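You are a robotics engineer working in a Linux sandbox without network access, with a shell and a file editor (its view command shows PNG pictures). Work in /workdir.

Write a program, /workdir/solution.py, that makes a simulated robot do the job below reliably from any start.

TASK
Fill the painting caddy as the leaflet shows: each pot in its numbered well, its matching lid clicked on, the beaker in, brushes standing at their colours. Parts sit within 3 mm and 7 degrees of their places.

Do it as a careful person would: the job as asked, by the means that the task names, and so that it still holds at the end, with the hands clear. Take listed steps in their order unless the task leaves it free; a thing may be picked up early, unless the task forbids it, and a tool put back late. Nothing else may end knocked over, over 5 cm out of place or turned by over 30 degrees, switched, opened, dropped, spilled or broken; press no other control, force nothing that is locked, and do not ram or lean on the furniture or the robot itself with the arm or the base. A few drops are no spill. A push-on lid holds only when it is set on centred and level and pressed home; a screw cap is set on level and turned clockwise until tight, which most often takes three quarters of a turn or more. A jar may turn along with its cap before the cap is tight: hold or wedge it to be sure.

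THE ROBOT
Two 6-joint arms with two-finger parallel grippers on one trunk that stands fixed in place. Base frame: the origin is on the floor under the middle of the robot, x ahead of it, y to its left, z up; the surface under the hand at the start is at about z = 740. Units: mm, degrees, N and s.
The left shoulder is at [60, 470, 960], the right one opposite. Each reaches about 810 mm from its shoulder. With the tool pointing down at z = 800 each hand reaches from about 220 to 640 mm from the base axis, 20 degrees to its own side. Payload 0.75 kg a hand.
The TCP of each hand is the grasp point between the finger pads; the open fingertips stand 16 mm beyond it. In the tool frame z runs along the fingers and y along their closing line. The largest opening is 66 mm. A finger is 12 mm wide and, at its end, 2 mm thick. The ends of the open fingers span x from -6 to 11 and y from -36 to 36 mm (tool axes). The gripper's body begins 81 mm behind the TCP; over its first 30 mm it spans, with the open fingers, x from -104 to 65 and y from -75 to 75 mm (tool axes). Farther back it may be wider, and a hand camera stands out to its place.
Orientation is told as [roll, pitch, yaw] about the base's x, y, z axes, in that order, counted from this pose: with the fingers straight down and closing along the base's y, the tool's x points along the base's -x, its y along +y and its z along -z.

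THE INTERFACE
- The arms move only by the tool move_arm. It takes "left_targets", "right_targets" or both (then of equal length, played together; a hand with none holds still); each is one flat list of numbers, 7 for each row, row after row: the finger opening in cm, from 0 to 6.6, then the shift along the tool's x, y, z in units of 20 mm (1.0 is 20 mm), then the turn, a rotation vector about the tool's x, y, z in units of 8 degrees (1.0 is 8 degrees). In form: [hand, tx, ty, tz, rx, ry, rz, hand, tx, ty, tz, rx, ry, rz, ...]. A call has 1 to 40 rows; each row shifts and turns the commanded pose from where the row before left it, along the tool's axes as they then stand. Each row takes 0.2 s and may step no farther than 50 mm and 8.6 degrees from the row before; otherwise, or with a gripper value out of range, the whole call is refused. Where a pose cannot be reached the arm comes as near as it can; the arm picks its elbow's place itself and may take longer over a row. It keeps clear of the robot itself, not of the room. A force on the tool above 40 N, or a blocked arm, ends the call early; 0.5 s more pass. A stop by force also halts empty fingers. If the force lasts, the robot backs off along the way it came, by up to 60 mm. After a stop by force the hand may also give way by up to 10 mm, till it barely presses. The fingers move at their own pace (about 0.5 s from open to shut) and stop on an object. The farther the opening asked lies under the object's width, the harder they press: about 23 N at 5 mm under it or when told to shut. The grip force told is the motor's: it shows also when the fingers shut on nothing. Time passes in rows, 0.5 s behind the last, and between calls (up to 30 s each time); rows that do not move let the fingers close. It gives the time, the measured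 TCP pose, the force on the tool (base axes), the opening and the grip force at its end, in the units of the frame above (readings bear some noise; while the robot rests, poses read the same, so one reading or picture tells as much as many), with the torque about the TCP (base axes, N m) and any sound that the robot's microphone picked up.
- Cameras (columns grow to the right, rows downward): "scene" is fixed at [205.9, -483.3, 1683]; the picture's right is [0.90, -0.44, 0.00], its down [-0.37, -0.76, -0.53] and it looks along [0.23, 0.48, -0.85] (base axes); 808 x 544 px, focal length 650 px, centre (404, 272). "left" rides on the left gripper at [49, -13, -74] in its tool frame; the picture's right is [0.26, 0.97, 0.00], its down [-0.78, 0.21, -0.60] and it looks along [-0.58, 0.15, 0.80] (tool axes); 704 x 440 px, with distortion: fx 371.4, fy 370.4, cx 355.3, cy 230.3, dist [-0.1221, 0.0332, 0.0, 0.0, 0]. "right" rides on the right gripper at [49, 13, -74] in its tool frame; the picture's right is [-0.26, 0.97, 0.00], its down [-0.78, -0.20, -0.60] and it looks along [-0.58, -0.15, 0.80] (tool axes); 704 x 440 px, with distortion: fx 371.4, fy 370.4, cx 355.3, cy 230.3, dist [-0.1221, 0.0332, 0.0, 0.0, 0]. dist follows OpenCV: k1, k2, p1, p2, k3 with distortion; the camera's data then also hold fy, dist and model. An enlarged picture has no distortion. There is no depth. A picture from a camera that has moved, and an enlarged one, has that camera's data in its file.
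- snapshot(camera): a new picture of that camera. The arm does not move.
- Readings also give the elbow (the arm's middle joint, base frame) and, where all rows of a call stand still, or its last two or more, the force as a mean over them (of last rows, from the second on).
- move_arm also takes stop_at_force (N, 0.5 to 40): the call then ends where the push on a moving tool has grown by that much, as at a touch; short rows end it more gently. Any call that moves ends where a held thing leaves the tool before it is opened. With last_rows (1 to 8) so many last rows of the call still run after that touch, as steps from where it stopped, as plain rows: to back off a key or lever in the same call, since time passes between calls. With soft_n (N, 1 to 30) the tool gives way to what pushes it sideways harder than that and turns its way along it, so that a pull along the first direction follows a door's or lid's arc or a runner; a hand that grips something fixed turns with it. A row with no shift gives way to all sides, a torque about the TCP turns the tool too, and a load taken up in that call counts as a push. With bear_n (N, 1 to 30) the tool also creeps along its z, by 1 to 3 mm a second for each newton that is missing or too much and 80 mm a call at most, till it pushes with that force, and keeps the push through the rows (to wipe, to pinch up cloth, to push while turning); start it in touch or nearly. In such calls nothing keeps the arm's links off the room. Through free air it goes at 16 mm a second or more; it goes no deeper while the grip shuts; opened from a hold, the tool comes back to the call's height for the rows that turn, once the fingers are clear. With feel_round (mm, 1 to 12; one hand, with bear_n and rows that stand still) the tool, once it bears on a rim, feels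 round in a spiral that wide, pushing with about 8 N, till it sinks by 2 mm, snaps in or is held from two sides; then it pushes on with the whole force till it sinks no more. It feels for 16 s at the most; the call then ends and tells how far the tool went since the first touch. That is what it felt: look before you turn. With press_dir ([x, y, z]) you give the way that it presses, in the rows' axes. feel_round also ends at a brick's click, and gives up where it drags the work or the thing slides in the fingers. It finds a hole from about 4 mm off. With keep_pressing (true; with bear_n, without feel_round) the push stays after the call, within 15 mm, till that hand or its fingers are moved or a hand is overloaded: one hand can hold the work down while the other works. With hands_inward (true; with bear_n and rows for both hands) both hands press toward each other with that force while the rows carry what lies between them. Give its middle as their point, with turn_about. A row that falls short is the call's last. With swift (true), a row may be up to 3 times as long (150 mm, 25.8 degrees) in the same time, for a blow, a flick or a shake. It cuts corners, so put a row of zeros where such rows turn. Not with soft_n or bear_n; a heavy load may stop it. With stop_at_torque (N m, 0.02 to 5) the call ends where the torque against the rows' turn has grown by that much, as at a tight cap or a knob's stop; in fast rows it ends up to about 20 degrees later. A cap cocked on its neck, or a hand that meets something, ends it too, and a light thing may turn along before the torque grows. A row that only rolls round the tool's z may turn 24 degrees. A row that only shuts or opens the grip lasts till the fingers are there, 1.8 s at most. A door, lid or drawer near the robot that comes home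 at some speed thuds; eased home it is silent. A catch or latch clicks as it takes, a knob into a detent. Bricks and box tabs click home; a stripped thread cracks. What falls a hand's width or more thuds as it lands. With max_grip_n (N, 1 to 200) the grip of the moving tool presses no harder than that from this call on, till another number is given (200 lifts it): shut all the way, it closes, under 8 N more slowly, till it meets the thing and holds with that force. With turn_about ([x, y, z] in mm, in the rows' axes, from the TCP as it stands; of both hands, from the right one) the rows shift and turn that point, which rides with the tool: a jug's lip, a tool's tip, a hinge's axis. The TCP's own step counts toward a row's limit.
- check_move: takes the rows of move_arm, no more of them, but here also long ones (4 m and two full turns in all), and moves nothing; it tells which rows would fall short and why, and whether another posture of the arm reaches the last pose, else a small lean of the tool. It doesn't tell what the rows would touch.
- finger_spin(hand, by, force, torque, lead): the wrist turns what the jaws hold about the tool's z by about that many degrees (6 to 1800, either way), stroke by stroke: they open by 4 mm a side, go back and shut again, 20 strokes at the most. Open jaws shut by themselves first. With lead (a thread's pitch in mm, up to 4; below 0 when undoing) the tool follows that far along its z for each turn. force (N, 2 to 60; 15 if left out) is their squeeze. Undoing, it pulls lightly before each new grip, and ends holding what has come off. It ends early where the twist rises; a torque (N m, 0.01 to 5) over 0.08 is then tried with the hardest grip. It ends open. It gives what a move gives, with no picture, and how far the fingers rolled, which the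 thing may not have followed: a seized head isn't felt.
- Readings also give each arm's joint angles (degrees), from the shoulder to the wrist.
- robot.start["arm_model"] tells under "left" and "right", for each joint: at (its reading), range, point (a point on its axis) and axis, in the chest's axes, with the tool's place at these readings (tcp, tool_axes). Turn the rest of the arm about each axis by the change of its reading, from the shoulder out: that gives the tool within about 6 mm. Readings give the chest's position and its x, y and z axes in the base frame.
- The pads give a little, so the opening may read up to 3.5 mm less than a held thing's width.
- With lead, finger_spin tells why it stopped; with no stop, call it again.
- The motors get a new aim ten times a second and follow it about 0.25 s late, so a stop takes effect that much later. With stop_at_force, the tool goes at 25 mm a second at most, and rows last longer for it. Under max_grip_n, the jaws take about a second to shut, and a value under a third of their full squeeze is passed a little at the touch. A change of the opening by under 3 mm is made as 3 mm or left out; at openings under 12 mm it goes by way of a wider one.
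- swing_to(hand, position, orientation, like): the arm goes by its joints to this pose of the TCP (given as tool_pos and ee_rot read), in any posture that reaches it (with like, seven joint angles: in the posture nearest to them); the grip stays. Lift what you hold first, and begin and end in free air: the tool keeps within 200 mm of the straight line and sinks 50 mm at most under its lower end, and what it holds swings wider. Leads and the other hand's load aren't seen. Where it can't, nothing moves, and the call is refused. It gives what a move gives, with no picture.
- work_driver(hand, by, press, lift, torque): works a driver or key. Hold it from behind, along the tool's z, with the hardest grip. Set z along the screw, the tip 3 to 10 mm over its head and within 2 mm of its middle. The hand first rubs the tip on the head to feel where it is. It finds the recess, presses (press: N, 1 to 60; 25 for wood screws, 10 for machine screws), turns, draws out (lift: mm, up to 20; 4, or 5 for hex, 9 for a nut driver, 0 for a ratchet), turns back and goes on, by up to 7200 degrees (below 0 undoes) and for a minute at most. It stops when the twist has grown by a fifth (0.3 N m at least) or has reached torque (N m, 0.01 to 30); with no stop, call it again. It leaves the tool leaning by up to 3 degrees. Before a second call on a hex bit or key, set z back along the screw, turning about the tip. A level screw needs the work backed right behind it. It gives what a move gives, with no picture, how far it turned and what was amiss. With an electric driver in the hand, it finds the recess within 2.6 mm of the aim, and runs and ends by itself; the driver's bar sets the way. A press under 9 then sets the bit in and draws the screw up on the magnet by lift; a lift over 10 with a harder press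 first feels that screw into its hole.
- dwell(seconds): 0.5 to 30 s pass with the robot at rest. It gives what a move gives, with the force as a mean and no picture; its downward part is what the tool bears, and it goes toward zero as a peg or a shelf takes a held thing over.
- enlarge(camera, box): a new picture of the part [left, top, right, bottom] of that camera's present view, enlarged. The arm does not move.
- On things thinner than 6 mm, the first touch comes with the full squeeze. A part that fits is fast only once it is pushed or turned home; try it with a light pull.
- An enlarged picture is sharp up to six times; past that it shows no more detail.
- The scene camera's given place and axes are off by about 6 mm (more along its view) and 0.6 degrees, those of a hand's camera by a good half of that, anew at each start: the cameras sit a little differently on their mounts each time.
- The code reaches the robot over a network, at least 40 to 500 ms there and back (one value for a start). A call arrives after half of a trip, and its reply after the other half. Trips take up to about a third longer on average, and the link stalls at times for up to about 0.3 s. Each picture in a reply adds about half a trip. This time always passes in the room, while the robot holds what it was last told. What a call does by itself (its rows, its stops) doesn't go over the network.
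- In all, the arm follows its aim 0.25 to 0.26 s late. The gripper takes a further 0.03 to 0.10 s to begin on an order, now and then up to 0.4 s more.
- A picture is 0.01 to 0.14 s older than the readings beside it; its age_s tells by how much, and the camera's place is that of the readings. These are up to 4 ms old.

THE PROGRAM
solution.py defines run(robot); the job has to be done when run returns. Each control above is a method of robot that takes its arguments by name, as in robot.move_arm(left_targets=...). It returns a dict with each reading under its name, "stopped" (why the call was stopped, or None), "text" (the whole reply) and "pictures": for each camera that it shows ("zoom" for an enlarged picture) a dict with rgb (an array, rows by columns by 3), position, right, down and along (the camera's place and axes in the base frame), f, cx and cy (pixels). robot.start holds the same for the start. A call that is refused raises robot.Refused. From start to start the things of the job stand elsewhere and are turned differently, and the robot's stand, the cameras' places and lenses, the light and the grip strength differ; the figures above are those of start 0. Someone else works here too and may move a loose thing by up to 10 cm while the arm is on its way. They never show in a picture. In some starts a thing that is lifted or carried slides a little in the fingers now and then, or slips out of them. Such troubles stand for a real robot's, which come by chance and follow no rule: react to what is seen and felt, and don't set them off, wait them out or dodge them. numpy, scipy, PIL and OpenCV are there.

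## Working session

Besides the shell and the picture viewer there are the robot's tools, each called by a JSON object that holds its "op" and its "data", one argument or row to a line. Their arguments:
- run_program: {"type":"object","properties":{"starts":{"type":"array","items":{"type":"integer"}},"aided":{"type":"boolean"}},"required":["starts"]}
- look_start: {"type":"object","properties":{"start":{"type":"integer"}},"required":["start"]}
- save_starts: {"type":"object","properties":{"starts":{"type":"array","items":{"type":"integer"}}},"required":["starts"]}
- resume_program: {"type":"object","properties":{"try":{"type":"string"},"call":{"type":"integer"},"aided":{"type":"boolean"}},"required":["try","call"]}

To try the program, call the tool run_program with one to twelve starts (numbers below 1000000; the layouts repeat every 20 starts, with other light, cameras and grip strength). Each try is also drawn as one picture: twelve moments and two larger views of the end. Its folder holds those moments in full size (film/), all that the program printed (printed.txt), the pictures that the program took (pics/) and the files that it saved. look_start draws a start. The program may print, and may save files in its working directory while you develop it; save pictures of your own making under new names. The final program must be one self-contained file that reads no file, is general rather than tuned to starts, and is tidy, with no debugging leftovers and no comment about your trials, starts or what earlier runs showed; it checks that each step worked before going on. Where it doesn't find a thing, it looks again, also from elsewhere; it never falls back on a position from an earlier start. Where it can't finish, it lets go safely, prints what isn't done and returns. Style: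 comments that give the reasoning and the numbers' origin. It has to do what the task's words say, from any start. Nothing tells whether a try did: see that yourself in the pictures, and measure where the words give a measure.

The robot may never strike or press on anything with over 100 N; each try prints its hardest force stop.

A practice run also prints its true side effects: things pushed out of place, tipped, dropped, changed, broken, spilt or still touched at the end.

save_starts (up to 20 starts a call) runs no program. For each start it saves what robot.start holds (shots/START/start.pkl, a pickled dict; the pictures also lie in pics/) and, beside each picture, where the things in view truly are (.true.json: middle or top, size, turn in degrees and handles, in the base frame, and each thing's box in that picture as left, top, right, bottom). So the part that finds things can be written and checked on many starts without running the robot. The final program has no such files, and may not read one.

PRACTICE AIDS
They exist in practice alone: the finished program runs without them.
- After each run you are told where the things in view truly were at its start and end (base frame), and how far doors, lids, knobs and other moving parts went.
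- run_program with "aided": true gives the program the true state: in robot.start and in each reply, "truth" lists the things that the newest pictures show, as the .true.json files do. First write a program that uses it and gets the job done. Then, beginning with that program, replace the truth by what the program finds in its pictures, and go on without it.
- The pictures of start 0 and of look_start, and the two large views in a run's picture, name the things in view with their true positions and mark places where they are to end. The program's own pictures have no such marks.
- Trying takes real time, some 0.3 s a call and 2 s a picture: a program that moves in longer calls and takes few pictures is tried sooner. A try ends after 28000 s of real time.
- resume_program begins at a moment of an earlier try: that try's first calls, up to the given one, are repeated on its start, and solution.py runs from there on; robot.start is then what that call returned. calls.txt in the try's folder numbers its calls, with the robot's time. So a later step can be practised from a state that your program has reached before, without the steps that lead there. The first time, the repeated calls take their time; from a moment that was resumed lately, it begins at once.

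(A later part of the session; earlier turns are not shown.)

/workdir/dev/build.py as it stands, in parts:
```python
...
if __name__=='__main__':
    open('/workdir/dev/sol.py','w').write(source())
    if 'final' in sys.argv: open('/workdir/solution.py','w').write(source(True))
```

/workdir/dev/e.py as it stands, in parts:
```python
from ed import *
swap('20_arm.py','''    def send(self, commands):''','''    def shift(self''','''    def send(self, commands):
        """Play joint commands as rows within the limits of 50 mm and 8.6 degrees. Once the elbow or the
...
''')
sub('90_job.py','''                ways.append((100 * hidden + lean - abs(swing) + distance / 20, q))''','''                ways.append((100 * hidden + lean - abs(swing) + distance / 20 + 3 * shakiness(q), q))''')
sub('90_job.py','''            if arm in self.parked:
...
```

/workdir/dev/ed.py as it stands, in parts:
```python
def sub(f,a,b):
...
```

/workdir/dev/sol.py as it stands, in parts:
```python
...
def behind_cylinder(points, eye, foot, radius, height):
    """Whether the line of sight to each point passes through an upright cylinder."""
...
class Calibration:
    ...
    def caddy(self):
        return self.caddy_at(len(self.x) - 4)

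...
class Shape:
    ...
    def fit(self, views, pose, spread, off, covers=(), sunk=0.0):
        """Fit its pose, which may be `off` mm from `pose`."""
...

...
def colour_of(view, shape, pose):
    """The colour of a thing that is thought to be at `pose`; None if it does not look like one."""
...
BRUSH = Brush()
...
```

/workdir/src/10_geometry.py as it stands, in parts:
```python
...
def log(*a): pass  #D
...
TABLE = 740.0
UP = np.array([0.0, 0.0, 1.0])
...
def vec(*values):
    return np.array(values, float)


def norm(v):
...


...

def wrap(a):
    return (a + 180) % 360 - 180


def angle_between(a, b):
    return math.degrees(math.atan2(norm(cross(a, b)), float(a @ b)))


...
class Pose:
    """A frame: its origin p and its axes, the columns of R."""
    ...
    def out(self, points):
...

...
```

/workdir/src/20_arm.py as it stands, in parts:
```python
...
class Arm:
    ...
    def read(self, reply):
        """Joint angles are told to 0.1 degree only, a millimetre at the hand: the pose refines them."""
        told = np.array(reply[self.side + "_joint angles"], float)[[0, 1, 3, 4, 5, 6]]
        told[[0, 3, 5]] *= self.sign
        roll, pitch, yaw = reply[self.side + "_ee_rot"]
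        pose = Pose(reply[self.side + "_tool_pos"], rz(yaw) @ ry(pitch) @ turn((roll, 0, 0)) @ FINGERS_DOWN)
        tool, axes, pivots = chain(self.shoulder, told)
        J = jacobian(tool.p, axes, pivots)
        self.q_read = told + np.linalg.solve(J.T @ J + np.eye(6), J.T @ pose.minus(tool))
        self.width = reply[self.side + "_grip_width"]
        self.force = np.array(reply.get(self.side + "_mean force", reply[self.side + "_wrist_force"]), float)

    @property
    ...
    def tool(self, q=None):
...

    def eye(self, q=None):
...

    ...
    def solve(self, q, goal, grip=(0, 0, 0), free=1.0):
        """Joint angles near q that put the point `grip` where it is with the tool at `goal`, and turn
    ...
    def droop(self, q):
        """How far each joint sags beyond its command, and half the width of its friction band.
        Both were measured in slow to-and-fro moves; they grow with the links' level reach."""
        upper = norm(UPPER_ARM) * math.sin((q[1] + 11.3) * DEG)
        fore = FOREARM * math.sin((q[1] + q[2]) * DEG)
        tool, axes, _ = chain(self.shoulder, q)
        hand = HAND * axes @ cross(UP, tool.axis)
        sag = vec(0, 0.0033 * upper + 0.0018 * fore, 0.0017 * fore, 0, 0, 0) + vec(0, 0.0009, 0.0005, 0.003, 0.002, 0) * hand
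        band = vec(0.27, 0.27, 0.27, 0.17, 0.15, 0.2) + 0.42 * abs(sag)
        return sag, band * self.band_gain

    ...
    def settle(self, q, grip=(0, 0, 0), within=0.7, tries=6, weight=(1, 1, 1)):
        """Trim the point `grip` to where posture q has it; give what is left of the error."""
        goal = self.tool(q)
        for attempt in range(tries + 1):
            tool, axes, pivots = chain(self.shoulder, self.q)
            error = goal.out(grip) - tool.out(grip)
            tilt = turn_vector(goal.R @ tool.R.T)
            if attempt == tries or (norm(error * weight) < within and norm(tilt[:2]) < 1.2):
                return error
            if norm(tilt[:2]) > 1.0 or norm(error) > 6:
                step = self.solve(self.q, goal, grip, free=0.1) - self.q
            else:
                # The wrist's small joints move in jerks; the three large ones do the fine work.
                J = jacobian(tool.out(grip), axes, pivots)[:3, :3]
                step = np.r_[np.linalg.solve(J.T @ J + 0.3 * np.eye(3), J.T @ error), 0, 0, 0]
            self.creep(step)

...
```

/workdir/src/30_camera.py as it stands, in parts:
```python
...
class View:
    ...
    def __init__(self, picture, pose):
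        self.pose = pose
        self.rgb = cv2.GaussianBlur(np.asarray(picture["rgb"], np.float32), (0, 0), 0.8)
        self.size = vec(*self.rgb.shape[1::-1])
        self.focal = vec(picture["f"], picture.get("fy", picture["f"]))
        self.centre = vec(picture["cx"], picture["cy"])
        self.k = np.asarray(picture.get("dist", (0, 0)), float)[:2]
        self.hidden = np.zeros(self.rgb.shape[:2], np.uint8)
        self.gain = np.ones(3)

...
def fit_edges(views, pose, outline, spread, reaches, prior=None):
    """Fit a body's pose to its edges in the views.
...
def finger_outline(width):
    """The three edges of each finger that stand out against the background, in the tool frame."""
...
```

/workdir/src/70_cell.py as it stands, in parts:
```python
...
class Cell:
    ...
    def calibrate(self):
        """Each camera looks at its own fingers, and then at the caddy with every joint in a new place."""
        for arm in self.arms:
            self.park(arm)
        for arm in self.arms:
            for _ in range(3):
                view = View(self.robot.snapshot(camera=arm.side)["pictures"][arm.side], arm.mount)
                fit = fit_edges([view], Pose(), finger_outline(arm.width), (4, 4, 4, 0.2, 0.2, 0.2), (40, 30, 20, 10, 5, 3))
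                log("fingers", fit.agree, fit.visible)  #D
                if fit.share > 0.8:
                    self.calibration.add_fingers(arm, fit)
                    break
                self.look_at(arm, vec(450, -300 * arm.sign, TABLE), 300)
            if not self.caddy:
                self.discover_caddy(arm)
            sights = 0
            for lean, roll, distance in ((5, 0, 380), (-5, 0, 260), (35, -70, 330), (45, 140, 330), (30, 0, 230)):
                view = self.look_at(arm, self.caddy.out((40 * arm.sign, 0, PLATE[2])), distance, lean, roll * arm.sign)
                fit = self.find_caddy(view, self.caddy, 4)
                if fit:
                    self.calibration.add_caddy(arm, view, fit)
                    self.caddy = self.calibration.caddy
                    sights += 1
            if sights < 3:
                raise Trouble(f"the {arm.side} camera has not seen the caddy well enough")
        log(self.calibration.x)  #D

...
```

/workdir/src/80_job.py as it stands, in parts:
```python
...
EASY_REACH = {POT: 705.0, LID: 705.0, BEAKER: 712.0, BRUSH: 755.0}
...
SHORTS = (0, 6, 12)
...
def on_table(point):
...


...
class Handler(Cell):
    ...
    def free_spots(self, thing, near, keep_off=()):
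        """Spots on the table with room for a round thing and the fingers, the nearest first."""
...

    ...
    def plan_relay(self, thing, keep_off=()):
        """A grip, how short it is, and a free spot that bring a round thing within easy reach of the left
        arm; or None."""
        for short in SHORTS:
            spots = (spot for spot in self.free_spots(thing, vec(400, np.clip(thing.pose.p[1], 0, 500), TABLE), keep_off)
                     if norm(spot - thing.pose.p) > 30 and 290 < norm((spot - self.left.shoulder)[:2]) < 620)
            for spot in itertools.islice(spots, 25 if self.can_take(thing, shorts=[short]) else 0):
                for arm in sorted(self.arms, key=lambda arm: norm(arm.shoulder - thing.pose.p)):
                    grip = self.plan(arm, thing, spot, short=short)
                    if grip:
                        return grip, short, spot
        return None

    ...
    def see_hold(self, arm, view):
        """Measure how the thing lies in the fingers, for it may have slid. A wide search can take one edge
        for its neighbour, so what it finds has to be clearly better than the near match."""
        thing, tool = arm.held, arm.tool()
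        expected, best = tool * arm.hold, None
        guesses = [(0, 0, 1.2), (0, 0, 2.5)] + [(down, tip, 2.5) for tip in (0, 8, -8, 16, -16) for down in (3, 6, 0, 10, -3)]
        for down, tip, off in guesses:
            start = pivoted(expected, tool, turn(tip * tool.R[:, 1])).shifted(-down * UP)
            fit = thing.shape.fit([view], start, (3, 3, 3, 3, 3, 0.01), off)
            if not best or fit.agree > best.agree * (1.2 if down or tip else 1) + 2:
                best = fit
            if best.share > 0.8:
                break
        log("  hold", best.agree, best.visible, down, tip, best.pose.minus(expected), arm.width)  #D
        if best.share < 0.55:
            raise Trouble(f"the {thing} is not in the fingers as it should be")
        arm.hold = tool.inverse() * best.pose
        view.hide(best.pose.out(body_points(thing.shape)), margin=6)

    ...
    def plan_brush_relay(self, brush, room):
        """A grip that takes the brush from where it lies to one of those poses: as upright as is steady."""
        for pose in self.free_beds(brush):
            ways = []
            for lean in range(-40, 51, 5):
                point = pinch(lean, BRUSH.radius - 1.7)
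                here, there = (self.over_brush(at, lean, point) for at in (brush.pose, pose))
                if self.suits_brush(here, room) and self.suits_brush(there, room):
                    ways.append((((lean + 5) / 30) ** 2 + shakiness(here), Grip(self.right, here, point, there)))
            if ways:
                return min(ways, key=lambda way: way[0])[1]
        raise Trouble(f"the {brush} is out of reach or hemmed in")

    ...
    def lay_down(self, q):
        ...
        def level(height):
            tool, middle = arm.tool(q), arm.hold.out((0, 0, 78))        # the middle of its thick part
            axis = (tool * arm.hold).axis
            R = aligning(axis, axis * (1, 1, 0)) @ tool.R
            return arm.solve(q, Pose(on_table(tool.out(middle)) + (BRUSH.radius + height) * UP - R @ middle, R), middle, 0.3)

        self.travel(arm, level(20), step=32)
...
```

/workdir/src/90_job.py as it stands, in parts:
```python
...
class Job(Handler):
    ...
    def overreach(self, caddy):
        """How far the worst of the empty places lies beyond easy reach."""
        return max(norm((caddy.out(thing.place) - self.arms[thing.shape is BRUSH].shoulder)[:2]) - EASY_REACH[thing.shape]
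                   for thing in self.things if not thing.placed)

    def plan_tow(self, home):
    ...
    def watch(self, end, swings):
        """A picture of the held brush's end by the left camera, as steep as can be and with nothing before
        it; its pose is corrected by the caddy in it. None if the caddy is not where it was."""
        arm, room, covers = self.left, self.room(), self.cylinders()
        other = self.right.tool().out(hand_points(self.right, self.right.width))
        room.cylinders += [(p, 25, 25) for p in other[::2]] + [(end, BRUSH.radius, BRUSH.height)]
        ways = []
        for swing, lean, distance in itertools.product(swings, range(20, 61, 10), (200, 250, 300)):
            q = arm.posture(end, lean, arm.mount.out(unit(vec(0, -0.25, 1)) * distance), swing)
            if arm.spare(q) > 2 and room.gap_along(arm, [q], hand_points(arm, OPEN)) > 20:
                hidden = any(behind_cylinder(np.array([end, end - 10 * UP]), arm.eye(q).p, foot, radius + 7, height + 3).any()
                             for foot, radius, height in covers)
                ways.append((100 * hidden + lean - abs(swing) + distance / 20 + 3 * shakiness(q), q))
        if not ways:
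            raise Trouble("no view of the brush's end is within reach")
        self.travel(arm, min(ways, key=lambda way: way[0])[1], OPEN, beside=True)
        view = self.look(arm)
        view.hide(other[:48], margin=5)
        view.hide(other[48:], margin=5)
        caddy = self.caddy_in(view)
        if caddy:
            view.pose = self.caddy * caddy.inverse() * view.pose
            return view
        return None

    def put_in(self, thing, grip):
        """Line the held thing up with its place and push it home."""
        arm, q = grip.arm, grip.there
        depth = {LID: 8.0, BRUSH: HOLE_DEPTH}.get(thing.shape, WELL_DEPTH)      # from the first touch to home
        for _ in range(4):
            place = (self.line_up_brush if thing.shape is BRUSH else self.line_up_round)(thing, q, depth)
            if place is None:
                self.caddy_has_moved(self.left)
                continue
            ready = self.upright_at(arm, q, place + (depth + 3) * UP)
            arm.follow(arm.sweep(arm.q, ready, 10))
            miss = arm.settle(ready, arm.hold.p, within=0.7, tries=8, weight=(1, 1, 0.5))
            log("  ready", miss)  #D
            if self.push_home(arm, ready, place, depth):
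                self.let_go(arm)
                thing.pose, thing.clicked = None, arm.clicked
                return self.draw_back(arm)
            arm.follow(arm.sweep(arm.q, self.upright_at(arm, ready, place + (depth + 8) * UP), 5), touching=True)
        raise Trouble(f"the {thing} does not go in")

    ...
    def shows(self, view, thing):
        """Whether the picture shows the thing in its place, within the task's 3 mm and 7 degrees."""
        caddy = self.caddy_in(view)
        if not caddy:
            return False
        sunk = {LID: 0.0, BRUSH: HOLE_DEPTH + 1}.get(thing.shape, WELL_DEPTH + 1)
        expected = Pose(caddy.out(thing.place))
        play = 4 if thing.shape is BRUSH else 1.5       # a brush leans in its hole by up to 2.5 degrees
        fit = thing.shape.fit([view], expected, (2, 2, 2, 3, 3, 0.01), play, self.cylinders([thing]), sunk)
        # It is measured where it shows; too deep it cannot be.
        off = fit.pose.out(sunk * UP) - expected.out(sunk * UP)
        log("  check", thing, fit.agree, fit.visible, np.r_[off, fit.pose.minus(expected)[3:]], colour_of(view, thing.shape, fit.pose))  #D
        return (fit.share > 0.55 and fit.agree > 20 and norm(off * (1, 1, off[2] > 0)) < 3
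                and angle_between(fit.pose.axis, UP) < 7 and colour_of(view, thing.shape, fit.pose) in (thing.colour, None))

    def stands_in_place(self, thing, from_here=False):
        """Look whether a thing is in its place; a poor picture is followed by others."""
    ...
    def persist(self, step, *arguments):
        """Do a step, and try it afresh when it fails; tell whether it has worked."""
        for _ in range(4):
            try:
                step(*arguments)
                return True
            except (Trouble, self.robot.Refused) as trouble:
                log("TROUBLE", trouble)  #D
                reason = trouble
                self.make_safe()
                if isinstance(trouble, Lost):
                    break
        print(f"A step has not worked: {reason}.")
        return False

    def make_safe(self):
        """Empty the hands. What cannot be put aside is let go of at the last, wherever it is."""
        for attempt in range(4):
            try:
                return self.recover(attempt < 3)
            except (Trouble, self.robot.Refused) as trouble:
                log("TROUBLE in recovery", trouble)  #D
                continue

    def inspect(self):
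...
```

```bash
cd /workdir/dev; cat > /tmp/p.py <<'E'
import sys; sys.path.insert(0,'/workdir/dev')
from ed import *
sub('10_geometry.py','''def wrap(a):
    return (a + 180) % 360 - 180


''','')
sub('20_arm.py','''        sag = vec(0, 0.0033 * upper + 0.0018 * fore, 0.0017 * fore, 0, 0, 0) + vec(0, 0.0009, 0.0005, 0.003, 0.002, 0) * hand
''','''        sag = vec(0, 0.0033 * upper + 0.0018 * fore, 0.0017 * fore, 0, 0, 0)
        sag += vec(0, 0.0009, 0.0005, 0.003, 0.002, 0) * hand
''')
sub('20_arm.py','''reply[self.side + "_wrist_force"]), float)
''','''reply[self.side + "_wrist_force"]), float)  #D
''')
sub('30_camera.py','''        self.size = vec(*self.rgb.shape[1::-1])
''','')
sub('70_cell.py','''                fit = fit_edges([view], Pose(), finger_outline(arm.width), (4, 4, 4, 0.2, 0.2, 0.2), (40, 30, 20, 10, 5, 3))
''','''                fit = fit_edges([view], Pose(), finger_outline(arm.width), (4, 4, 4, 0.2, 0.2, 0.2),
                                (40, 30, 20, 10, 5, 3))
''')
sub('80_job.py','''        for short in SHORTS:
            spots = (spot for spot in self.free_spots(thing, vec(400, np.clip(thing.pose.p[1], 0, 500), TABLE), keep_off)
''','''        near = vec(400, np.clip(thing.pose.p[1], 0, 500), TABLE)
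        for short in SHORTS:
            spots = (spot for spot in self.free_spots(thing, near, keep_off)
''')
sub('80_job.py','''        guesses = [(0, 0, 1.2), (0, 0, 2.5)] + [(down, tip, 2.5) for tip in (0, 8, -8, 16, -16) for down in (3, 6, 0, 10, -3)]
        for down, tip, off in guesses:
''','''        slides = [(down, tip, 2.5) for tip in (0, 8, -8, 16, -16) for down in (3, 6, 0, 10, -3)]
        for down, tip, off in [(0, 0, 1.2), (0, 0, 2.5)] + slides:
''')
sub('80_job.py','''            return arm.solve(q, Pose(on_table(tool.out(middle)) + (BRUSH.radius + height) * UP - R @ middle, R), middle, 0.3)
''','''            goal = on_table(tool.out(middle)) + (BRUSH.radius + height) * UP
            return arm.solve(q, Pose(goal - R @ middle, R), middle, free=0.3)
''')
sub('90_job.py','''        return max(norm((caddy.out(thing.place) - self.arms[thing.shape is BRUSH].shoulder)[:2]) - EASY_REACH[thing.shape]
                   for thing in self.things if not thing.placed)
''','''        def beyond(thing):
            arm = self.right if thing.shape is BRUSH else self.left
            return norm((caddy.out(thing.place) - arm.shoulder)[:2]) - EASY_REACH[thing.shape]

        return max(beyond(thing) for thing in self.things if not thing.placed)
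''')
sub('90_job.py','''        ways = []
        for swing, lean, distance in itertools.product(swings''','''        ways, sought = [], np.array([end, end - 10 * UP])
        for swing, lean, distance in itertools.product(swings''')
sub('90_job.py','''behind_cylinder(np.array([end, end - 10 * UP]), arm.eye(q).p''','''behind_cylinder(sought, arm.eye(q).p''')
sub('90_job.py','''                and angle_between(fit.pose.axis, UP) < 7 and colour_of(view, thing.shape, fit.pose) in (thing.colour, None))
''','''                and angle_between(fit.pose.axis, UP) < 7
                and colour_of(view, thing.shape, fit.pose) in (thing.colour, None))
''')
sub('90_job.py','''            miss = arm.settle(ready, arm.hold.p, within=0.7, tries=8, weight=(1, 1, 0.5))
            log("  ready", miss)  #D
''','''            arm.settle(ready, arm.hold.p, within=0.7, tries=8, weight=(1, 1, 0.5))
            log("  ready", arm.tool(ready).out(arm.hold.p) - arm.tool().out(arm.hold.p))  #D
''')
sub('20_arm.py','''        """Trim the point `grip` to where posture q has it; give what is left of the error."""
        goal = self.tool(q)
        for attempt in range(tries + 1):
''','''        """Trim the point `grip` to where posture q has it."""
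        goal = self.tool(q)
        for _ in range(tries):
''')
sub('20_arm.py','''            if attempt == tries or (norm(error * weight) < within and norm(tilt[:2]) < 1.2):
                return error
''','''            if norm(error * weight) < within and norm(tilt[:2]) < 1.2:
                return
''')
sub('90_job.py','''                log("TROUBLE in recovery", trouble)  #D
                continue
''','''                log("TROUBLE in recovery", trouble)  #D
                print(f"The hands are not yet empty and clear: {trouble}.")
''')
sub('90_job.py','''            except (Trouble, self.robot.Refused) as trouble:
                log("TROUBLE", trouble)  #D
                reason = trouble
                self.make_safe()
                if isinstance(trouble, Lost):
                    break
        print(f"A step has not worked: {reason}.")
        return False
''','''            except (Trouble, self.robot.Refused) as trouble:
                log("TROUBLE", trouble)  #D
                print(f"A step has not worked: {trouble}.")
                self.make_safe()
                if isinstance(trouble, Lost):
                    break
        return False
''')
E
python3 /tmp/p.py; grep -n "settle(" ../src/*.py; python3 - <<'E'
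s=open('/workdir/src/10_geometry.py').read()
if not s.startswith('"""'):
    s='''"""Fill the painting caddy: the pots, their lids, the beaker and the brushes, in the leaflet's order.

The arms are soft and their readings are some degrees off, so each hand's camera first calibrates its
arm on the caddy. Things are found and measured by fitting their outlines to the edges in the pictures.
The left hand fills the wells and presses the lids on; the right one passes it what lies too far away,
and stands the brushes up. Each thing is looked at before it is taken, in the fingers, and in its place.
"""
'''+s
    open('/workdir/src/10_geometry.py','w').write(s)
E
python3 build.py; python3 lint.py
```

```text
../src/20_arm.py:263:    def settle(self, q, grip=(0, 0, 0), within=0.7, tries=6, weight=(1, 1, 1)):
../src/80_job.py:203:            arm.settle(q, point, within, tries=3)
../src/90_job.py:206:            arm.settle(ready, arm.hold.p, within=0.7, tries=8, weight=(1, 1, 0.5))
2167 lines; longest 120 over 120: 0
unused def run
```

{"op": "run_program", "data": {
  "starts": [3015,3018,3019,3020,3021,3022,3023,3024,3025,3026,3027,3028]
}}

```text
start 3015: the program ran to its end; ended at 1282 s after 923 calls; force stops 1, the hardest at 40 N; side effects: none; picture: runs/033_start3015/film.png
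truly, at the start (base frame, mm): painting caddy middle [554.0, 104.0, 764.0], turned -83.0 degrees; yellow paint pot middle [546.0, 387.0, 758.0], turned -86.0 degrees; orange paint pot middle [407.0, 381.0, 758.0], turned -144.0 degrees; red paint pot middle [632.0, 538.0, 758.0], turned -26.0 degrees; pink paint pot middle [366.0, 263.0, 758.0], turned -124.0 degrees; purple paint pot middle [551.0, 534.0, 758.0], turned -118.0 degrees; blue paint pot middle [479.0, 466.0, 758.0], turned -48.0 degrees; green paint pot middle [440.0, 307.0, 758.0], turned -99.0 degrees; black paint pot middle [500.0, 319.0, 758.0], turned -99.0 degrees; rinse beaker middle [631.0, 369.0, 775.0], turned -55.0 degrees; teal class brush middle [588.0, -309.0, 756.0], turned -103.0 degrees; white class brush middle [579.0, -352.0, 756.0], turned -103.0 degrees; orange class brush middle [598.0, -265.0, 756.0], turned -103.0 degrees; yellow pot lid middle [418.0, -49.0, 745.0], turned -101.0 degrees; orange pot lid middle [666.0, -116.0, 745.0], turned -92.0 degrees; red pot lid middle [344.0, -50.0, 745.0], turned -65.0 degrees
truly, at the end (base frame, mm): painting caddy middle [554.0, 104.0, 764.0], turned -83.0 degrees; yellow paint pot middle [580.0, 236.0, 774.0], turned -116.0 degrees; orange paint pot middle [587.0, 180.0, 774.0], turned -159.0 degrees; pink paint pot middle [600.0, 69.0, 774.0], turned -125.0 degrees; purple paint pot middle [513.0, 228.0, 774.0], turned -155.0 degrees; blue paint pot middle [519.0, 172.0, 774.0], turned -82.0 degrees; black paint pot middle [533.0, 61.0, 774.0], turned -137.0 degrees; rinse beaker middle [538.0, -15.0, 791.0], turned -91.0 degrees; teal class brush middle [616.0, 25.0, 836.0], turned -62.0 degrees; white class brush middle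 [619.0, -5.0, 836.0], turned -53.0 degrees; orange class brush middle [623.0, -35.0, 836.0], turned -9.0 degrees; yellow pot lid middle [580.0, 236.0, 790.0], turned -69.0 degrees; orange pot lid middle [587.0, 180.0, 790.0], turned -42.0 degrees; pink pot lid middle [600.0, 69.0, 790.0], turned -88.0 degrees; purple pot lid middle [513.0, 228.0, 790.0], turned -29.0 degrees; blue pot lid middle [519.0, 172.0, 790.0], turned -105.0 degrees
A step has not worked: stopped in row 2 (left hand): the force on the tool passed its limit at 40 N (the readings are from after the stop); the commanded pose is now the measured one.
The hands are not yet empty and clear: the red lid is not in the fingers as it should be.
The hands are not yet empty and clear: the red lid is not in the fingers as it should be.
The hands are not yet empty and clear: the red lid is not in the fingers as it should be.
A step has not worked: the red lid is not to be seen.
A step has not worked: the red lid is not to be seen.
A step has not worked: the red pot is not to be seen.
A step has not worked: the red pot is not to be seen.
Not in place: red pot, red lid.

start 3018: the program ran to its end; ended at 1142 s after 689 calls; force stops 0; side effects: none; picture: runs/033_start3018/film.png
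truly, at the start (base frame, mm): painting caddy middle [556.0, 84.0, 764.0], turned -86.0 degrees; yellow paint pot middle [595.0, 429.0, 758.0], turned -90.0 degrees; orange paint pot middle [381.0, 420.0, 758.0], turned -91.0 degrees; red paint pot middle [613.0, 486.0, 758.0], turned -43.0 degrees; pink paint pot middle [332.0, 228.0, 758.0], turned -111.0 degrees; purple paint pot middle [513.0, 554.0, 758.0], turned -67.0 degrees; blue paint pot middle [495.0, 480.0, 758.0], turned -30.0 degrees; green paint pot middle [423.0, 347.0, 758.0], turned -132.0 degrees; black paint pot middle [501.0, 291.0, 758.0], turned -105.0 degrees; rinse beaker middle [653.0, 305.0, 775.0], turned -113.0 degrees; teal class brush middle [543.0, -341.0, 756.0], turned -72.0 degrees; white class brush middle [557.0, -383.0, 756.0], turned -72.0 degrees; orange class brush middle [530.0, -298.0, 756.0], turned -72.0 degrees; yellow pot lid middle [526.0, -179.0, 745.0], turned -93.0 degrees; orange pot lid middle [685.0, -116.0, 745.0], turned -93.0 degrees; red pot lid middle [371.0, -2.0, 745.0], turned -107.0 degrees
truly, at the end (base frame, mm): painting caddy middle [556.0, 84.0, 764.0], turned -86.0 degrees; yellow paint pot middle [590.0, 214.0, 774.0], turned -111.0 degrees; orange paint pot middle [594.0, 158.0, 774.0], turned -113.0 degrees; red paint pot middle [597.0, 102.0, 774.0], turned -78.0 degrees; pink paint pot middle [600.0, 46.0, 774.0], turned -123.0 degrees; purple paint pot middle [522.0, 210.0, 774.0], turned -106.0 degrees; blue paint pot middle [525.0, 154.0, 774.0], turned -65.0 degrees; green paint pot middle [529.0, 99.0, 774.0], turned -150.0 degrees; black paint pot middle [533.0, 42.0, 774.0], turned -125.0 degrees; rinse beaker middle [533.0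, -34.0, 791.0], turned -144.0 degrees; teal class brush middle [614.0, 1.0, 836.0], turned -9.0 degrees; white class brush middle [616.0, -29.0, 836.0], turned -52.0 degrees; orange class brush middle [617.0, -59.0, 836.0], turned -39.0 degrees; yellow pot lid middle [590.0, 214.0, 790.0], turned -47.0 degrees; orange pot lid middle [594.0, 158.0, 790.0], turned -81.0 degrees; red pot lid middle [597.0, 102.0, 790.0], turned -101.0 degrees
The caddy is filled.

start 3019: the program ran to its end; ended at 983 s after 727 calls; force stops 0; side effects: none; picture: runs/033_start3019/film.png
truly, at the start (base frame, mm): painting caddy middle [626.0, 100.0, 764.0], turned -80.0 degrees; yellow paint pot middle [572.0, 387.0, 758.0], turned -80.0 degrees; orange paint pot middle [370.0, 465.0, 758.0], turned -74.0 degrees; red paint pot middle [575.0, 559.0, 758.0], turned -83.0 degrees; pink paint pot middle [392.0, 250.0, 758.0], turned -94.0 degrees; purple paint pot middle [388.0, 408.0, 758.0], turned -110.0 degrees; blue paint pot middle [547.0, 462.0, 758.0], turned -75.0 degrees; green paint pot middle [502.0, 380.0, 758.0], turned -95.0 degrees; black paint pot middle [448.0, 251.0, 758.0], turned -87.0 degrees; rinse beaker middle [664.0, 332.0, 775.0], turned -87.0 degrees; teal class brush middle [471.0, -338.0, 756.0], turned -88.0 degrees; white class brush middle [473.0, -382.0, 756.0], turned -88.0 degrees; orange class brush middle [470.0, -293.0, 756.0], turned -88.0 degrees; yellow pot lid middle [522.0, -186.0, 745.0], turned -106.0 degrees; orange pot lid middle [651.0, -131.0, 745.0], turned -90.0 degrees; red pot lid middle [397.0, -88.0, 745.0], turned -74.0 degrees
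truly, at the end (base frame, mm): painting caddy middle [593.0, 96.0, 764.0], turned -95.0 degrees; yellow paint pot middle [645.0, 220.0, 774.0], turned -94.0 degrees; orange paint pot middle [641.0, 164.0, 774.0], turned -87.0 degrees; red paint pot middle [637.0, 109.0, 774.0], turned -96.0 degrees; pink paint pot middle [632.0, 53.0, 774.0], turned -87.0 degrees; purple paint pot middle [578.0, 226.0, 774.0], turned -125.0 degrees; blue paint pot middle [573.0, 170.0, 774.0], turned -120.0 degrees; green paint pot middle [569.0, 114.0, 774.0], turned -134.0 degrees; black paint pot middle [565.0, 58.0, 774.0], turned -112.0 degrees; rinse beaker middle [554.0, -17.0, 791.0], turned -118.0 degrees; teal class brush middle [638.0, 7.0, 836.0], turned -38.0 degrees; white class brush middle [636.0, -23.0, 836.0], turned -65.0 degrees; orange class brush middle [634.0, -53.0, 836.0], turned -42.0 degrees; yellow pot lid middle [645.0, 220.0, 790.0], turned -58.0 degrees; orange pot lid middle [641.0, 164.0, 790.0], turned -61.0 degrees; red pot lid middle [637.0, 109.0, 790.0], turned -62.0 degrees
The caddy is filled.

start 3020: the program ran to its end; ended at 988 s after 733 calls; force stops 0; side effects: none; picture: runs/033_start3020/film.png
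truly, at the start (base frame, mm): painting caddy middle [569.0, 119.0, 764.0], turned -90.0 degrees; yellow paint pot middle [617.0, 434.0, 758.0], turned -98.0 degrees; orange paint pot middle [412.0, 464.0, 758.0], turned -72.0 degrees; red paint pot middle [606.0, 523.0, 758.0], turned -56.0 degrees; pink paint pot middle [392.0, 295.0, 758.0], turned -135.0 degrees; purple paint pot middle [503.0, 530.0, 758.0], turned -95.0 degrees; blue paint pot middle [529.0, 384.0, 758.0], turned -33.0 degrees; green paint pot middle [448.0, 395.0, 758.0], turned -84.0 degrees; black paint pot middle [558.0, 326.0, 758.0], turned -92.0 degrees; rinse beaker middle [701.0, 379.0, 775.0], turned -99.0 degrees; teal class brush middle [624.0, -332.0, 756.0], turned -96.0 degrees; white class brush middle [620.0, -376.0, 756.0], turned -96.0 degrees; orange class brush middle [629.0, -287.0, 756.0], turned -96.0 degrees; yellow pot lid middle [525.0, -202.0, 745.0], turned -80.0 degrees; orange pot lid middle [655.0, -87.0, 745.0], turned -73.0 degrees; red pot lid middle [432.0, -4.0, 745.0], turned -113.0 degrees
truly, at the end (base frame, mm): painting caddy middle [569.0, 119.0, 764.0], turned -90.0 degrees; yellow paint pot middle [611.0, 247.0, 774.0], turned -101.0 degrees; orange paint pot middle [611.0, 191.0, 774.0], turned -113.0 degrees; red paint pot middle [611.0, 135.0, 774.0], turned -111.0 degrees; pink paint pot middle [611.0, 78.0, 774.0], turned -157.0 degrees; purple paint pot middle [543.0, 247.0, 774.0], turned -158.0 degrees; blue paint pot middle [543.0, 191.0, 774.0], turned -67.0 degrees; green paint pot middle [543.0, 134.0, 774.0], turned -108.0 degrees; black paint pot middle [543.0, 78.0, 774.0], turned -114.0 degrees; rinse beaker middle [539.0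, 2.0, 791.0], turned -136.0 degrees; teal class brush middle [621.0, 33.0, 836.0], turned -65.0 degrees; white class brush middle [620.0, 3.0, 836.0], turned -65.0 degrees; orange class brush middle [621.0, -27.0, 836.0], turned -37.0 degrees; yellow pot lid middle [611.0, 247.0, 790.0], turned -16.0 degrees; orange pot lid middle [611.0, 191.0, 790.0], turned -17.0 degrees; red pot lid middle [611.0, 135.0, 790.0], turned -107.0 degrees
The caddy is filled.

start 3021: the program ran to its end; ended at 1177 s after 802 calls; force stops 0; side effects: none; picture: runs/033_start3021/film.png
truly, at the start (base frame, mm): painting caddy middle [587.0, 88.0, 764.0], turned -86.0 degrees; yellow paint pot middle [554.0, 396.0, 758.0], turned -89.0 degrees; orange paint pot middle [365.0, 422.0, 758.0], turned -115.0 degrees; red paint pot middle [458.0, 456.0, 758.0], turned -52.0 degrees; pink paint pot middle [381.0, 273.0, 758.0], turned -144.0 degrees; purple paint pot middle [599.0, 535.0, 758.0], turned -114.0 degrees; blue paint pot middle [588.0, 468.0, 758.0], turned -71.0 degrees; green paint pot middle [460.0, 366.0, 758.0], turned -136.0 degrees; black paint pot middle [508.0, 296.0, 758.0], turned -63.0 degrees; rinse beaker middle [618.0, 315.0, 775.0], turned -103.0 degrees; teal class brush middle [655.0, -314.0, 756.0], turned -120.0 degrees; white class brush middle [633.0, -352.0, 756.0], turned -120.0 degrees; orange class brush middle [678.0, -275.0, 756.0], turned -120.0 degrees; yellow pot lid middle [527.0, -227.0, 745.0], turned -91.0 degrees; orange pot lid middle [666.0, -120.0, 745.0], turned -81.0 degrees; red pot lid middle [443.0, -59.0, 745.0], turned -115.0 degrees
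truly, at the end (base frame, mm): painting caddy middle [580.0, 89.0, 764.0], turned -89.0 degrees; yellow paint pot middle [619.0, 218.0, 774.0], turned -102.0 degrees; orange paint pot middle [621.0, 162.0, 774.0], turned -148.0 degrees; red paint pot middle [621.0, 106.0, 774.0], turned -51.0 degrees; pink paint pot middle [622.0, 50.0, 774.0], turned -167.0 degrees; purple paint pot middle [552.0, 217.0, 774.0], turned -147.0 degrees; blue paint pot middle [553.0, 160.0, 774.0], turned -115.0 degrees; green paint pot middle [553.0, 105.0, 774.0], turned -158.0 degrees; black paint pot middle [555.0, 49.0, 774.0], turned -80.0 degrees; rinse beaker middle [552.0, -28.0, 791.0], turned -132.0 degrees; teal class brush middle [634.0, 4.0, 836.0], turned -33.0 degrees; white class brush middle [635.0, -26.0, 836.0], turned -67.0 degrees; orange class brush middle [635.0, -56.0, 836.0], turned -69.0 degrees; yellow pot lid middle [619.0, 218.0, 790.0], turned -33.0 degrees; orange pot lid middle [621.0, 162.0, 790.0], turned -47.0 degrees; red pot lid middle [621.0, 106.0, 790.0], turned -108.0 degrees
A step has not worked: the arm has stopped short.
The caddy is filled.

start 3022: the program ran to its end; ended at 1012 s after 671 calls; force stops 0; side effects: none; picture: runs/033_start3022/film.png
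truly, at the start (base frame, mm): painting caddy middle [563.0, 107.0, 764.0], turned -107.0 degrees; yellow paint pot middle [565.0, 381.0, 758.0], turned -93.0 degrees; orange paint pot middle [371.0, 372.0, 758.0], turned -109.0 degrees; red paint pot middle [641.0, 438.0, 758.0], turned -64.0 degrees; pink paint pot middle [372.0, 303.0, 758.0], turned -161.0 degrees; purple paint pot middle [500.0, 570.0, 758.0], turned -91.0 degrees; blue paint pot middle [484.0, 448.0, 758.0], turned -48.0 degrees; green paint pot middle [464.0, 387.0, 758.0], turned -90.0 degrees; black paint pot middle [524.0, 325.0, 758.0], turned -87.0 degrees; rinse beaker middle [735.0, 268.0, 775.0], turned -92.0 degrees; teal class brush middle [489.0, -322.0, 756.0], turned -101.0 degrees; white class brush middle [481.0, -365.0, 756.0], turned -101.0 degrees; orange class brush middle [498.0, -277.0, 756.0], turned -101.0 degrees; yellow pot lid middle [526.0, -185.0, 745.0], turned -71.0 degrees; orange pot lid middle [679.0, -106.0, 745.0], turned -79.0 degrees; red pot lid middle [403.0, 18.0, 745.0], turned -89.0 degrees
truly, at the end (base frame, mm): painting caddy middle [563.0, 107.0, 764.0], turned -107.0 degrees; yellow paint pot middle [641.0, 217.0, 774.0], turned -106.0 degrees; orange paint pot middle [625.0, 164.0, 774.0], turned -106.0 degrees; red paint pot middle [608.0, 111.0, 774.0], turned -81.0 degrees; pink paint pot middle [591.0, 57.0, 774.0], turned 158.0 degrees; purple paint pot middle [576.0, 237.0, 774.0], turned -129.0 degrees; blue paint pot middle [560.0, 184.0, 774.0], turned -59.0 degrees; green paint pot middle [543.0, 130.0, 774.0], turned -129.0 degrees; black paint pot middle [526.0, 77.0, 774.0], turned -127.0 degrees; rinse beaker middle [500.0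, 5.0, 791.0], turned -122.0 degrees; teal class brush middle [587.0, 10.0, 836.0], turned -35.0 degrees; white class brush middle [579.0, -18.0, 836.0], turned -61.0 degrees; orange class brush middle [570.0, -47.0, 836.0], turned -38.0 degrees; yellow pot lid middle [641.0, 217.0, 790.0], turned -7.0 degrees; orange pot lid middle [625.0, 164.0, 790.0], turned -50.0 degrees; red pot lid middle [608.0, 111.0, 790.0], turned -99.0 degrees
The caddy is filled.

start 3023: the program ran to its end; ended at 1001 s after 713 calls; force stops 0; side effects: none; picture: runs/033_start3023/film.png
truly, at the start (base frame, mm): painting caddy middle [615.0, 108.0, 764.0], turned -85.0 degrees; yellow paint pot middle [407.0, 297.0, 758.0], turned -109.0 degrees; orange paint pot middle [400.0, 462.0, 758.0], turned -108.0 degrees; red paint pot middle [630.0, 518.0, 758.0], turned -79.0 degrees; pink paint pot middle [340.0, 280.0, 758.0], turned -156.0 degrees; purple paint pot middle [487.0, 511.0, 758.0], turned -103.0 degrees; blue paint pot middle [570.0, 439.0, 758.0], turned -41.0 degrees; green paint pot middle [431.0, 367.0, 758.0], turned -127.0 degrees; black paint pot middle [566.0, 359.0, 758.0], turned -80.0 degrees; rinse beaker middle [649.0, 346.0, 775.0], turned -94.0 degrees; teal class brush middle [508.0, -324.0, 756.0], turned -67.0 degrees; white class brush middle [525.0, -365.0, 756.0], turned -67.0 degrees; orange class brush middle [491.0, -283.0, 756.0], turned -67.0 degrees; yellow pot lid middle [517.0, -203.0, 745.0], turned -96.0 degrees; orange pot lid middle [663.0, -106.0, 745.0], turned -98.0 degrees; red pot lid middle [420.0, -87.0, 745.0], turned -100.0 degrees
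truly, at the end (base frame, mm): painting caddy middle [594.0, 100.0, 764.0], turned -93.0 degrees; yellow paint pot middle [643.0, 226.0, 774.0], turned -105.0 degrees; orange paint pot middle [640.0, 170.0, 774.0], turned -151.0 degrees; red paint pot middle [637.0, 114.0, 774.0], turned -132.0 degrees; pink paint pot middle [635.0, 58.0, 774.0], turned -174.0 degrees; purple paint pot middle [576.0, 229.0, 774.0], turned -152.0 degrees; blue paint pot middle [573.0, 174.0, 774.0], turned -72.0 degrees; green paint pot middle [570.0, 118.0, 774.0], turned -161.0 degrees; black paint pot middle [567.0, 61.0, 774.0], turned -118.0 degrees; rinse beaker middle [558.0, -14.0, 791.0], turned -126.0 degrees; teal class brush middle [642.0, 12.0, 836.0], turned -19.0 degrees; white class brush middle [640.0, -18.0, 836.0], turned -49.0 degrees; orange class brush middle [639.0, -48.0, 836.0], turned -41.0 degrees; yellow pot lid middle [643.0, 226.0, 790.0], turned -71.0 degrees; orange pot lid middle [640.0, 170.0, 790.0], turned -81.0 degrees; red pot lid middle [637.0, 114.0, 790.0], turned -90.0 degrees
The caddy is filled.

start 3024: the program ran to its end; ended at 1070 s after 756 calls; force stops 0; side effects: none; picture: runs/033_start3024/film.png
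truly, at the start (base frame, mm): painting caddy middle [570.0, 86.0, 764.0], turned -96.0 degrees; yellow paint pot middle [572.0, 396.0, 758.0], turned -100.0 degrees; orange paint pot middle [410.0, 386.0, 758.0], turned -128.0 degrees; red paint pot middle [412.0, 455.0, 758.0], turned -28.0 degrees; pink paint pot middle [395.0, 271.0, 758.0], turned -107.0 degrees; purple paint pot middle [402.0, 522.0, 758.0], turned -120.0 degrees; blue paint pot middle [471.0, 456.0, 758.0], turned -54.0 degrees; green paint pot middle [484.0, 336.0, 758.0], turned -142.0 degrees; black paint pot middle [557.0, 311.0, 758.0], turned -81.0 degrees; rinse beaker middle [666.0, 397.0, 775.0], turned -67.0 degrees; teal class brush middle [575.0, -321.0, 756.0], turned -72.0 degrees; white class brush middle [589.0, -363.0, 756.0], turned -72.0 degrees; orange class brush middle [561.0, -278.0, 756.0], turned -72.0 degrees; yellow pot lid middle [515.0, -183.0, 745.0], turned -97.0 degrees; orange pot lid middle [650.0, -124.0, 745.0], turned -98.0 degrees; red pot lid middle [344.0, -28.0, 745.0], turned -77.0 degrees
truly, at the end (base frame, mm): painting caddy middle [570.0, 86.0, 764.0], turned -96.0 degrees; yellow paint pot middle [625.0, 209.0, 774.0], turned -116.0 degrees; orange paint pot middle [620.0, 153.0, 774.0], turned -160.0 degrees; red paint pot middle [614.0, 97.0, 774.0], turned -73.0 degrees; pink paint pot middle [608.0, 42.0, 774.0], turned -130.0 degrees; purple paint pot middle [558.0, 216.0, 774.0], turned -171.0 degrees; blue paint pot middle [552.0, 160.0, 774.0], turned -53.0 degrees; green paint pot middle [546.0, 104.0, 774.0], turned -175.0 degrees; black paint pot middle [540.0, 48.0, 774.0], turned -105.0 degrees; rinse beaker middle [527.0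, -26.0, 791.0], turned -106.0 degrees; teal class brush middle [613.0, -5.0, 836.0], turned -34.0 degrees; white class brush middle [609.0, -35.0, 836.0], turned -39.0 degrees; orange class brush middle [606.0, -65.0, 836.0], turned -40.0 degrees; yellow pot lid middle [625.0, 209.0, 790.0], turned -46.0 degrees; orange pot lid middle [620.0, 153.0, 790.0], turned -80.0 degrees; red pot lid middle [614.0, 97.0, 790.0], turned -80.0 degrees
The caddy is filled.

start 3025: the program ran to its end; ended at 989 s after 714 calls; force stops 0; side effects: none; picture: runs/033_start3025/film.png
truly, at the start (base frame, mm): painting caddy middle [549.0, 92.0, 764.0], turned -99.0 degrees; yellow paint pot middle [571.0, 385.0, 758.0], turned -62.0 degrees; orange paint pot middle [441.0, 460.0, 758.0], turned -107.0 degrees; red paint pot middle [556.0, 539.0, 758.0], turned -59.0 degrees; pink paint pot middle [373.0, 282.0, 758.0], turned -142.0 degrees; purple paint pot middle [360.0, 435.0, 758.0], turned -106.0 degrees; blue paint pot middle [579.0, 467.0, 758.0], turned -83.0 degrees; green paint pot middle [442.0, 349.0, 758.0], turned -145.0 degrees; black paint pot middle [544.0, 301.0, 758.0], turned -81.0 degrees; rinse beaker middle [620.0, 308.0, 775.0], turned -80.0 degrees; teal class brush middle [637.0, -318.0, 756.0], turned -117.0 degrees; white class brush middle [617.0, -357.0, 756.0], turned -117.0 degrees; orange class brush middle [658.0, -278.0, 756.0], turned -117.0 degrees; yellow pot lid middle [397.0, -170.0, 745.0], turned -94.0 degrees; orange pot lid middle [666.0, -116.0, 745.0], turned -81.0 degrees; red pot lid middle [367.0, -26.0, 745.0], turned -96.0 degrees
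truly, at the end (base frame, mm): painting caddy middle [549.0, 92.0, 764.0], turned -99.0 degrees; yellow paint pot middle [611.0, 212.0, 774.0], turned -63.0 degrees; orange paint pot middle [602.0, 157.0, 774.0], turned -152.0 degrees; red paint pot middle [592.0, 101.0, 774.0], turned -117.0 degrees; pink paint pot middle [584.0, 46.0, 774.0], turned 178.0 degrees; purple paint pot middle [543.0, 223.0, 774.0], turned -113.0 degrees; blue paint pot middle [535.0, 167.0, 774.0], turned -131.0 degrees; green paint pot middle [525.0, 113.0, 774.0], turned -180.0 degrees; black paint pot middle [517.0, 57.0, 774.0], turned -120.0 degrees; rinse beaker middle [501.0, -18.0, 791.0], turned -112.0 degrees; teal class brush middle [587.0, -1.0, 836.0], turned -62.0 degrees; white class brush middle [582.0, -30.0, 836.0], turned -75.0 degrees; orange class brush middle [577.0, -60.0, 836.0], turned -37.0 degrees; yellow pot lid middle [611.0, 212.0, 790.0], turned -57.0 degrees; orange pot lid middle [602.0, 157.0, 790.0], turned -65.0 degrees; red pot lid middle [592.0, 101.0, 790.0], turned -85.0 degrees
The caddy is filled.

start 3026: the program ran to its end; ended at 1403 s after 902 calls; force stops 0; side effects: none; picture: runs/033_start3026/film.png
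truly, at the start (base frame, mm): painting caddy middle [607.0, 103.0, 764.0], turned -100.0 degrees; yellow paint pot middle [561.0, 396.0, 758.0], turned -81.0 degrees; orange paint pot middle [407.0, 358.0, 758.0], turned -96.0 degrees; red paint pot middle [632.0, 527.0, 758.0], turned -57.0 degrees; pink paint pot middle [355.0, 243.0, 758.0], turned -136.0 degrees; purple paint pot middle [399.0, 478.0, 758.0], turned -78.0 degrees; blue paint pot middle [541.0, 494.0, 758.0], turned -26.0 degrees; green paint pot middle [340.0, 341.0, 758.0], turned -147.0 degrees; black paint pot middle [441.0, 294.0, 758.0], turned -118.0 degrees; rinse beaker middle [768.0, 297.0, 775.0], turned -105.0 degrees; teal class brush middle [683.0, -337.0, 756.0], turned -87.0 degrees; white class brush middle [685.0, -381.0, 756.0], turned -87.0 degrees; orange class brush middle [680.0, -292.0, 756.0], turned -87.0 degrees; yellow pot lid middle [535.0, -213.0, 745.0], turned -94.0 degrees; orange pot lid middle [657.0, -109.0, 745.0], turned -67.0 degrees; red pot lid middle [391.0, -22.0, 745.0], turned -55.0 degrees
truly, at the end (base frame, mm): painting caddy middle [607.0, 103.0, 764.0], turned -100.0 degrees; yellow paint pot middle [671.0, 222.0, 774.0], turned -95.0 degrees; orange paint pot middle [661.0, 167.0, 774.0], turned -90.0 degrees; red paint pot middle [651.0, 112.0, 774.0], turned -78.0 degrees; pink paint pot middle [642.0, 56.0, 774.0], turned -120.0 degrees; purple paint pot middle [603.0, 234.0, 774.0], turned -103.0 degrees; blue paint pot middle [594.0, 178.0, 774.0], turned -42.0 degrees; green paint pot middle [584.0, 123.0, 774.0], turned -170.0 degrees; black paint pot middle [574.0, 68.0, 774.0], turned -102.0 degrees; rinse beaker middle [558.0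, -6.0, 791.0], turned -135.0 degrees; teal class brush middle [644.0, 10.0, 836.0], turned -35.0 degrees; white class brush middle [639.0, -19.0, 836.0], turned -68.0 degrees; orange class brush middle [634.0, -49.0, 836.0], turned -9.0 degrees; yellow pot lid middle [671.0, 222.0, 790.0], turned -36.0 degrees; orange pot lid middle [661.0, 167.0, 790.0], turned -42.0 degrees; red pot lid middle [651.0, 112.0, 790.0], turned -21.0 degrees
A step has not worked: the orange lid is no longer before the fingers.
A step has not worked: the orange lid is not to be seen.
A step has not worked: the arm has stopped short.
The caddy is filled.

start 3027: the program ran to its end; ended at 1095 s after 704 calls; force stops 0; side effects: none; picture: runs/033_start3027/film.png
truly, at the start (base frame, mm): painting caddy middle [524.0, 14.0, 764.0], turned -89.0 degrees; yellow paint pot middle [535.0, 294.0, 758.0], turned -80.0 degrees; orange paint pot middle [381.0, 339.0, 758.0], turned -136.0 degrees; red paint pot middle [602.0, 457.0, 758.0], turned -58.0 degrees; pink paint pot middle [390.0, 221.0, 758.0], turned -143.0 degrees; purple paint pot middle [440.0, 446.0, 758.0], turned -93.0 degrees; blue paint pot middle [471.0, 371.0, 758.0], turned -101.0 degrees; green paint pot middle [474.0, 279.0, 758.0], turned -114.0 degrees; black paint pot middle [660.0, 140.0, 758.0], turned -61.0 degrees; rinse beaker middle [623.0, 284.0, 775.0], turned -58.0 degrees; teal class brush middle [458.0, -417.0, 756.0], turned -95.0 degrees; white class brush middle [454.0, -460.0, 756.0], turned -95.0 degrees; orange class brush middle [462.0, -372.0, 756.0], turned -95.0 degrees; yellow pot lid middle [532.0, -285.0, 745.0], turned -103.0 degrees; orange pot lid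 middle [652.0, -120.0, 745.0], turned -66.0 degrees; red pot lid middle [391.0, -224.0, 745.0], turned -115.0 degrees
truly, at the end (base frame, mm): painting caddy middle [520.0, 15.0, 764.0], turned -91.0 degrees; yellow paint pot middle [565.0, 142.0, 774.0], turned -92.0 degrees; orange paint pot middle [564.0, 86.0, 774.0], turned -165.0 degrees; red paint pot middle [563.0, 30.0, 774.0], turned -97.0 degrees; pink paint pot middle [561.0, -26.0, 774.0], turned -167.0 degrees; purple paint pot middle [496.0, 143.0, 774.0], turned -126.0 degrees; blue paint pot middle [496.0, 87.0, 774.0], turned -128.0 degrees; green paint pot middle [494.0, 32.0, 774.0], turned -134.0 degrees; black paint pot middle [493.0, -25.0, 774.0], turned -96.0 degrees; rinse beaker middle [488.0, -101.0, 791.0], turned -92.0 degrees; teal class brush middle [571.0, -72.0, 836.0], turned -45.0 degrees; white class brush middle [570.0, -102.0, 836.0], turned -66.0 degrees; orange class brush middle [569.0, -131.0, 836.0], turned -44.0 degrees; yellow pot lid middle [565.0, 142.0, 790.0], turned -48.0 degrees; orange pot lid middle [564.0, 86.0, 790.0], turned -10.0 degrees; red pot lid middle [563.0, 30.0, 790.0], turned -100.0 degrees
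The caddy is filled.

start 3028: the program ran to its end; ended at 1088 s after 706 calls; force stops 0; side effects: none; picture: runs/033_start3028/film.png
truly, at the start (base frame, mm): painting caddy middle [588.0, 108.0, 764.0], turned -96.0 degrees; yellow paint pot middle [556.0, 391.0, 758.0], turned -68.0 degrees; orange paint pot middle [451.0, 460.0, 758.0], turned -96.0 degrees; red paint pot middle [634.0, 464.0, 758.0], turned -43.0 degrees; pink paint pot middle [454.0, 280.0, 758.0], turned -124.0 degrees; purple paint pot middle [553.0, 518.0, 758.0], turned -111.0 degrees; blue paint pot middle [535.0, 447.0, 758.0], turned -83.0 degrees; green paint pot middle [386.0, 264.0, 758.0], turned -103.0 degrees; black paint pot middle [475.0, 350.0, 758.0], turned -89.0 degrees; rinse beaker middle [704.0, 334.0, 775.0], turned -108.0 degrees; teal class brush middle [634.0, -327.0, 756.0], turned -67.0 degrees; white class brush middle [651.0, -368.0, 756.0], turned -67.0 degrees; orange class brush middle [616.0, -286.0, 756.0], turned -67.0 degrees; yellow pot lid middle [537.0, -175.0, 745.0], turned -74.0 degrees; orange pot lid middle [650.0, -121.0, 745.0], turned -97.0 degrees; red pot lid middle [374.0, -73.0, 745.0], turned -65.0 degrees
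truly, at the end (base frame, mm): painting caddy middle [589.0, 108.0, 764.0], turned -96.0 degrees; yellow paint pot middle [643.0, 230.0, 774.0], turned -65.0 degrees; orange paint pot middle [638.0, 174.0, 774.0], turned -108.0 degrees; red paint pot middle [632.0, 119.0, 774.0], turned -89.0 degrees; pink paint pot middle [627.0, 63.0, 774.0], turned -150.0 degrees; purple paint pot middle [576.0, 237.0, 774.0], turned -141.0 degrees; blue paint pot middle [570.0, 182.0, 774.0], turned -125.0 degrees; green paint pot middle [564.0, 126.0, 774.0], turned -120.0 degrees; black paint pot middle [559.0, 70.0, 774.0], turned -126.0 degrees; rinse beaker middle [548.0, -6.0, 791.0], turned -140.0 degrees; teal class brush middle [632.0, 17.0, 836.0], turned -52.0 degrees; white class brush middle [629.0, -13.0, 836.0], turned -68.0 degrees; orange class brush middle [626.0, -43.0, 836.0], turned -10.0 degrees; yellow pot lid middle [643.0, 230.0, 790.0], turned -27.0 degrees; orange pot lid middle [638.0, 174.0, 790.0], turned -61.0 degrees; red pot lid middle [632.0, 119.0, 790.0], turned -37.0 degrees
The caddy is filled.
```

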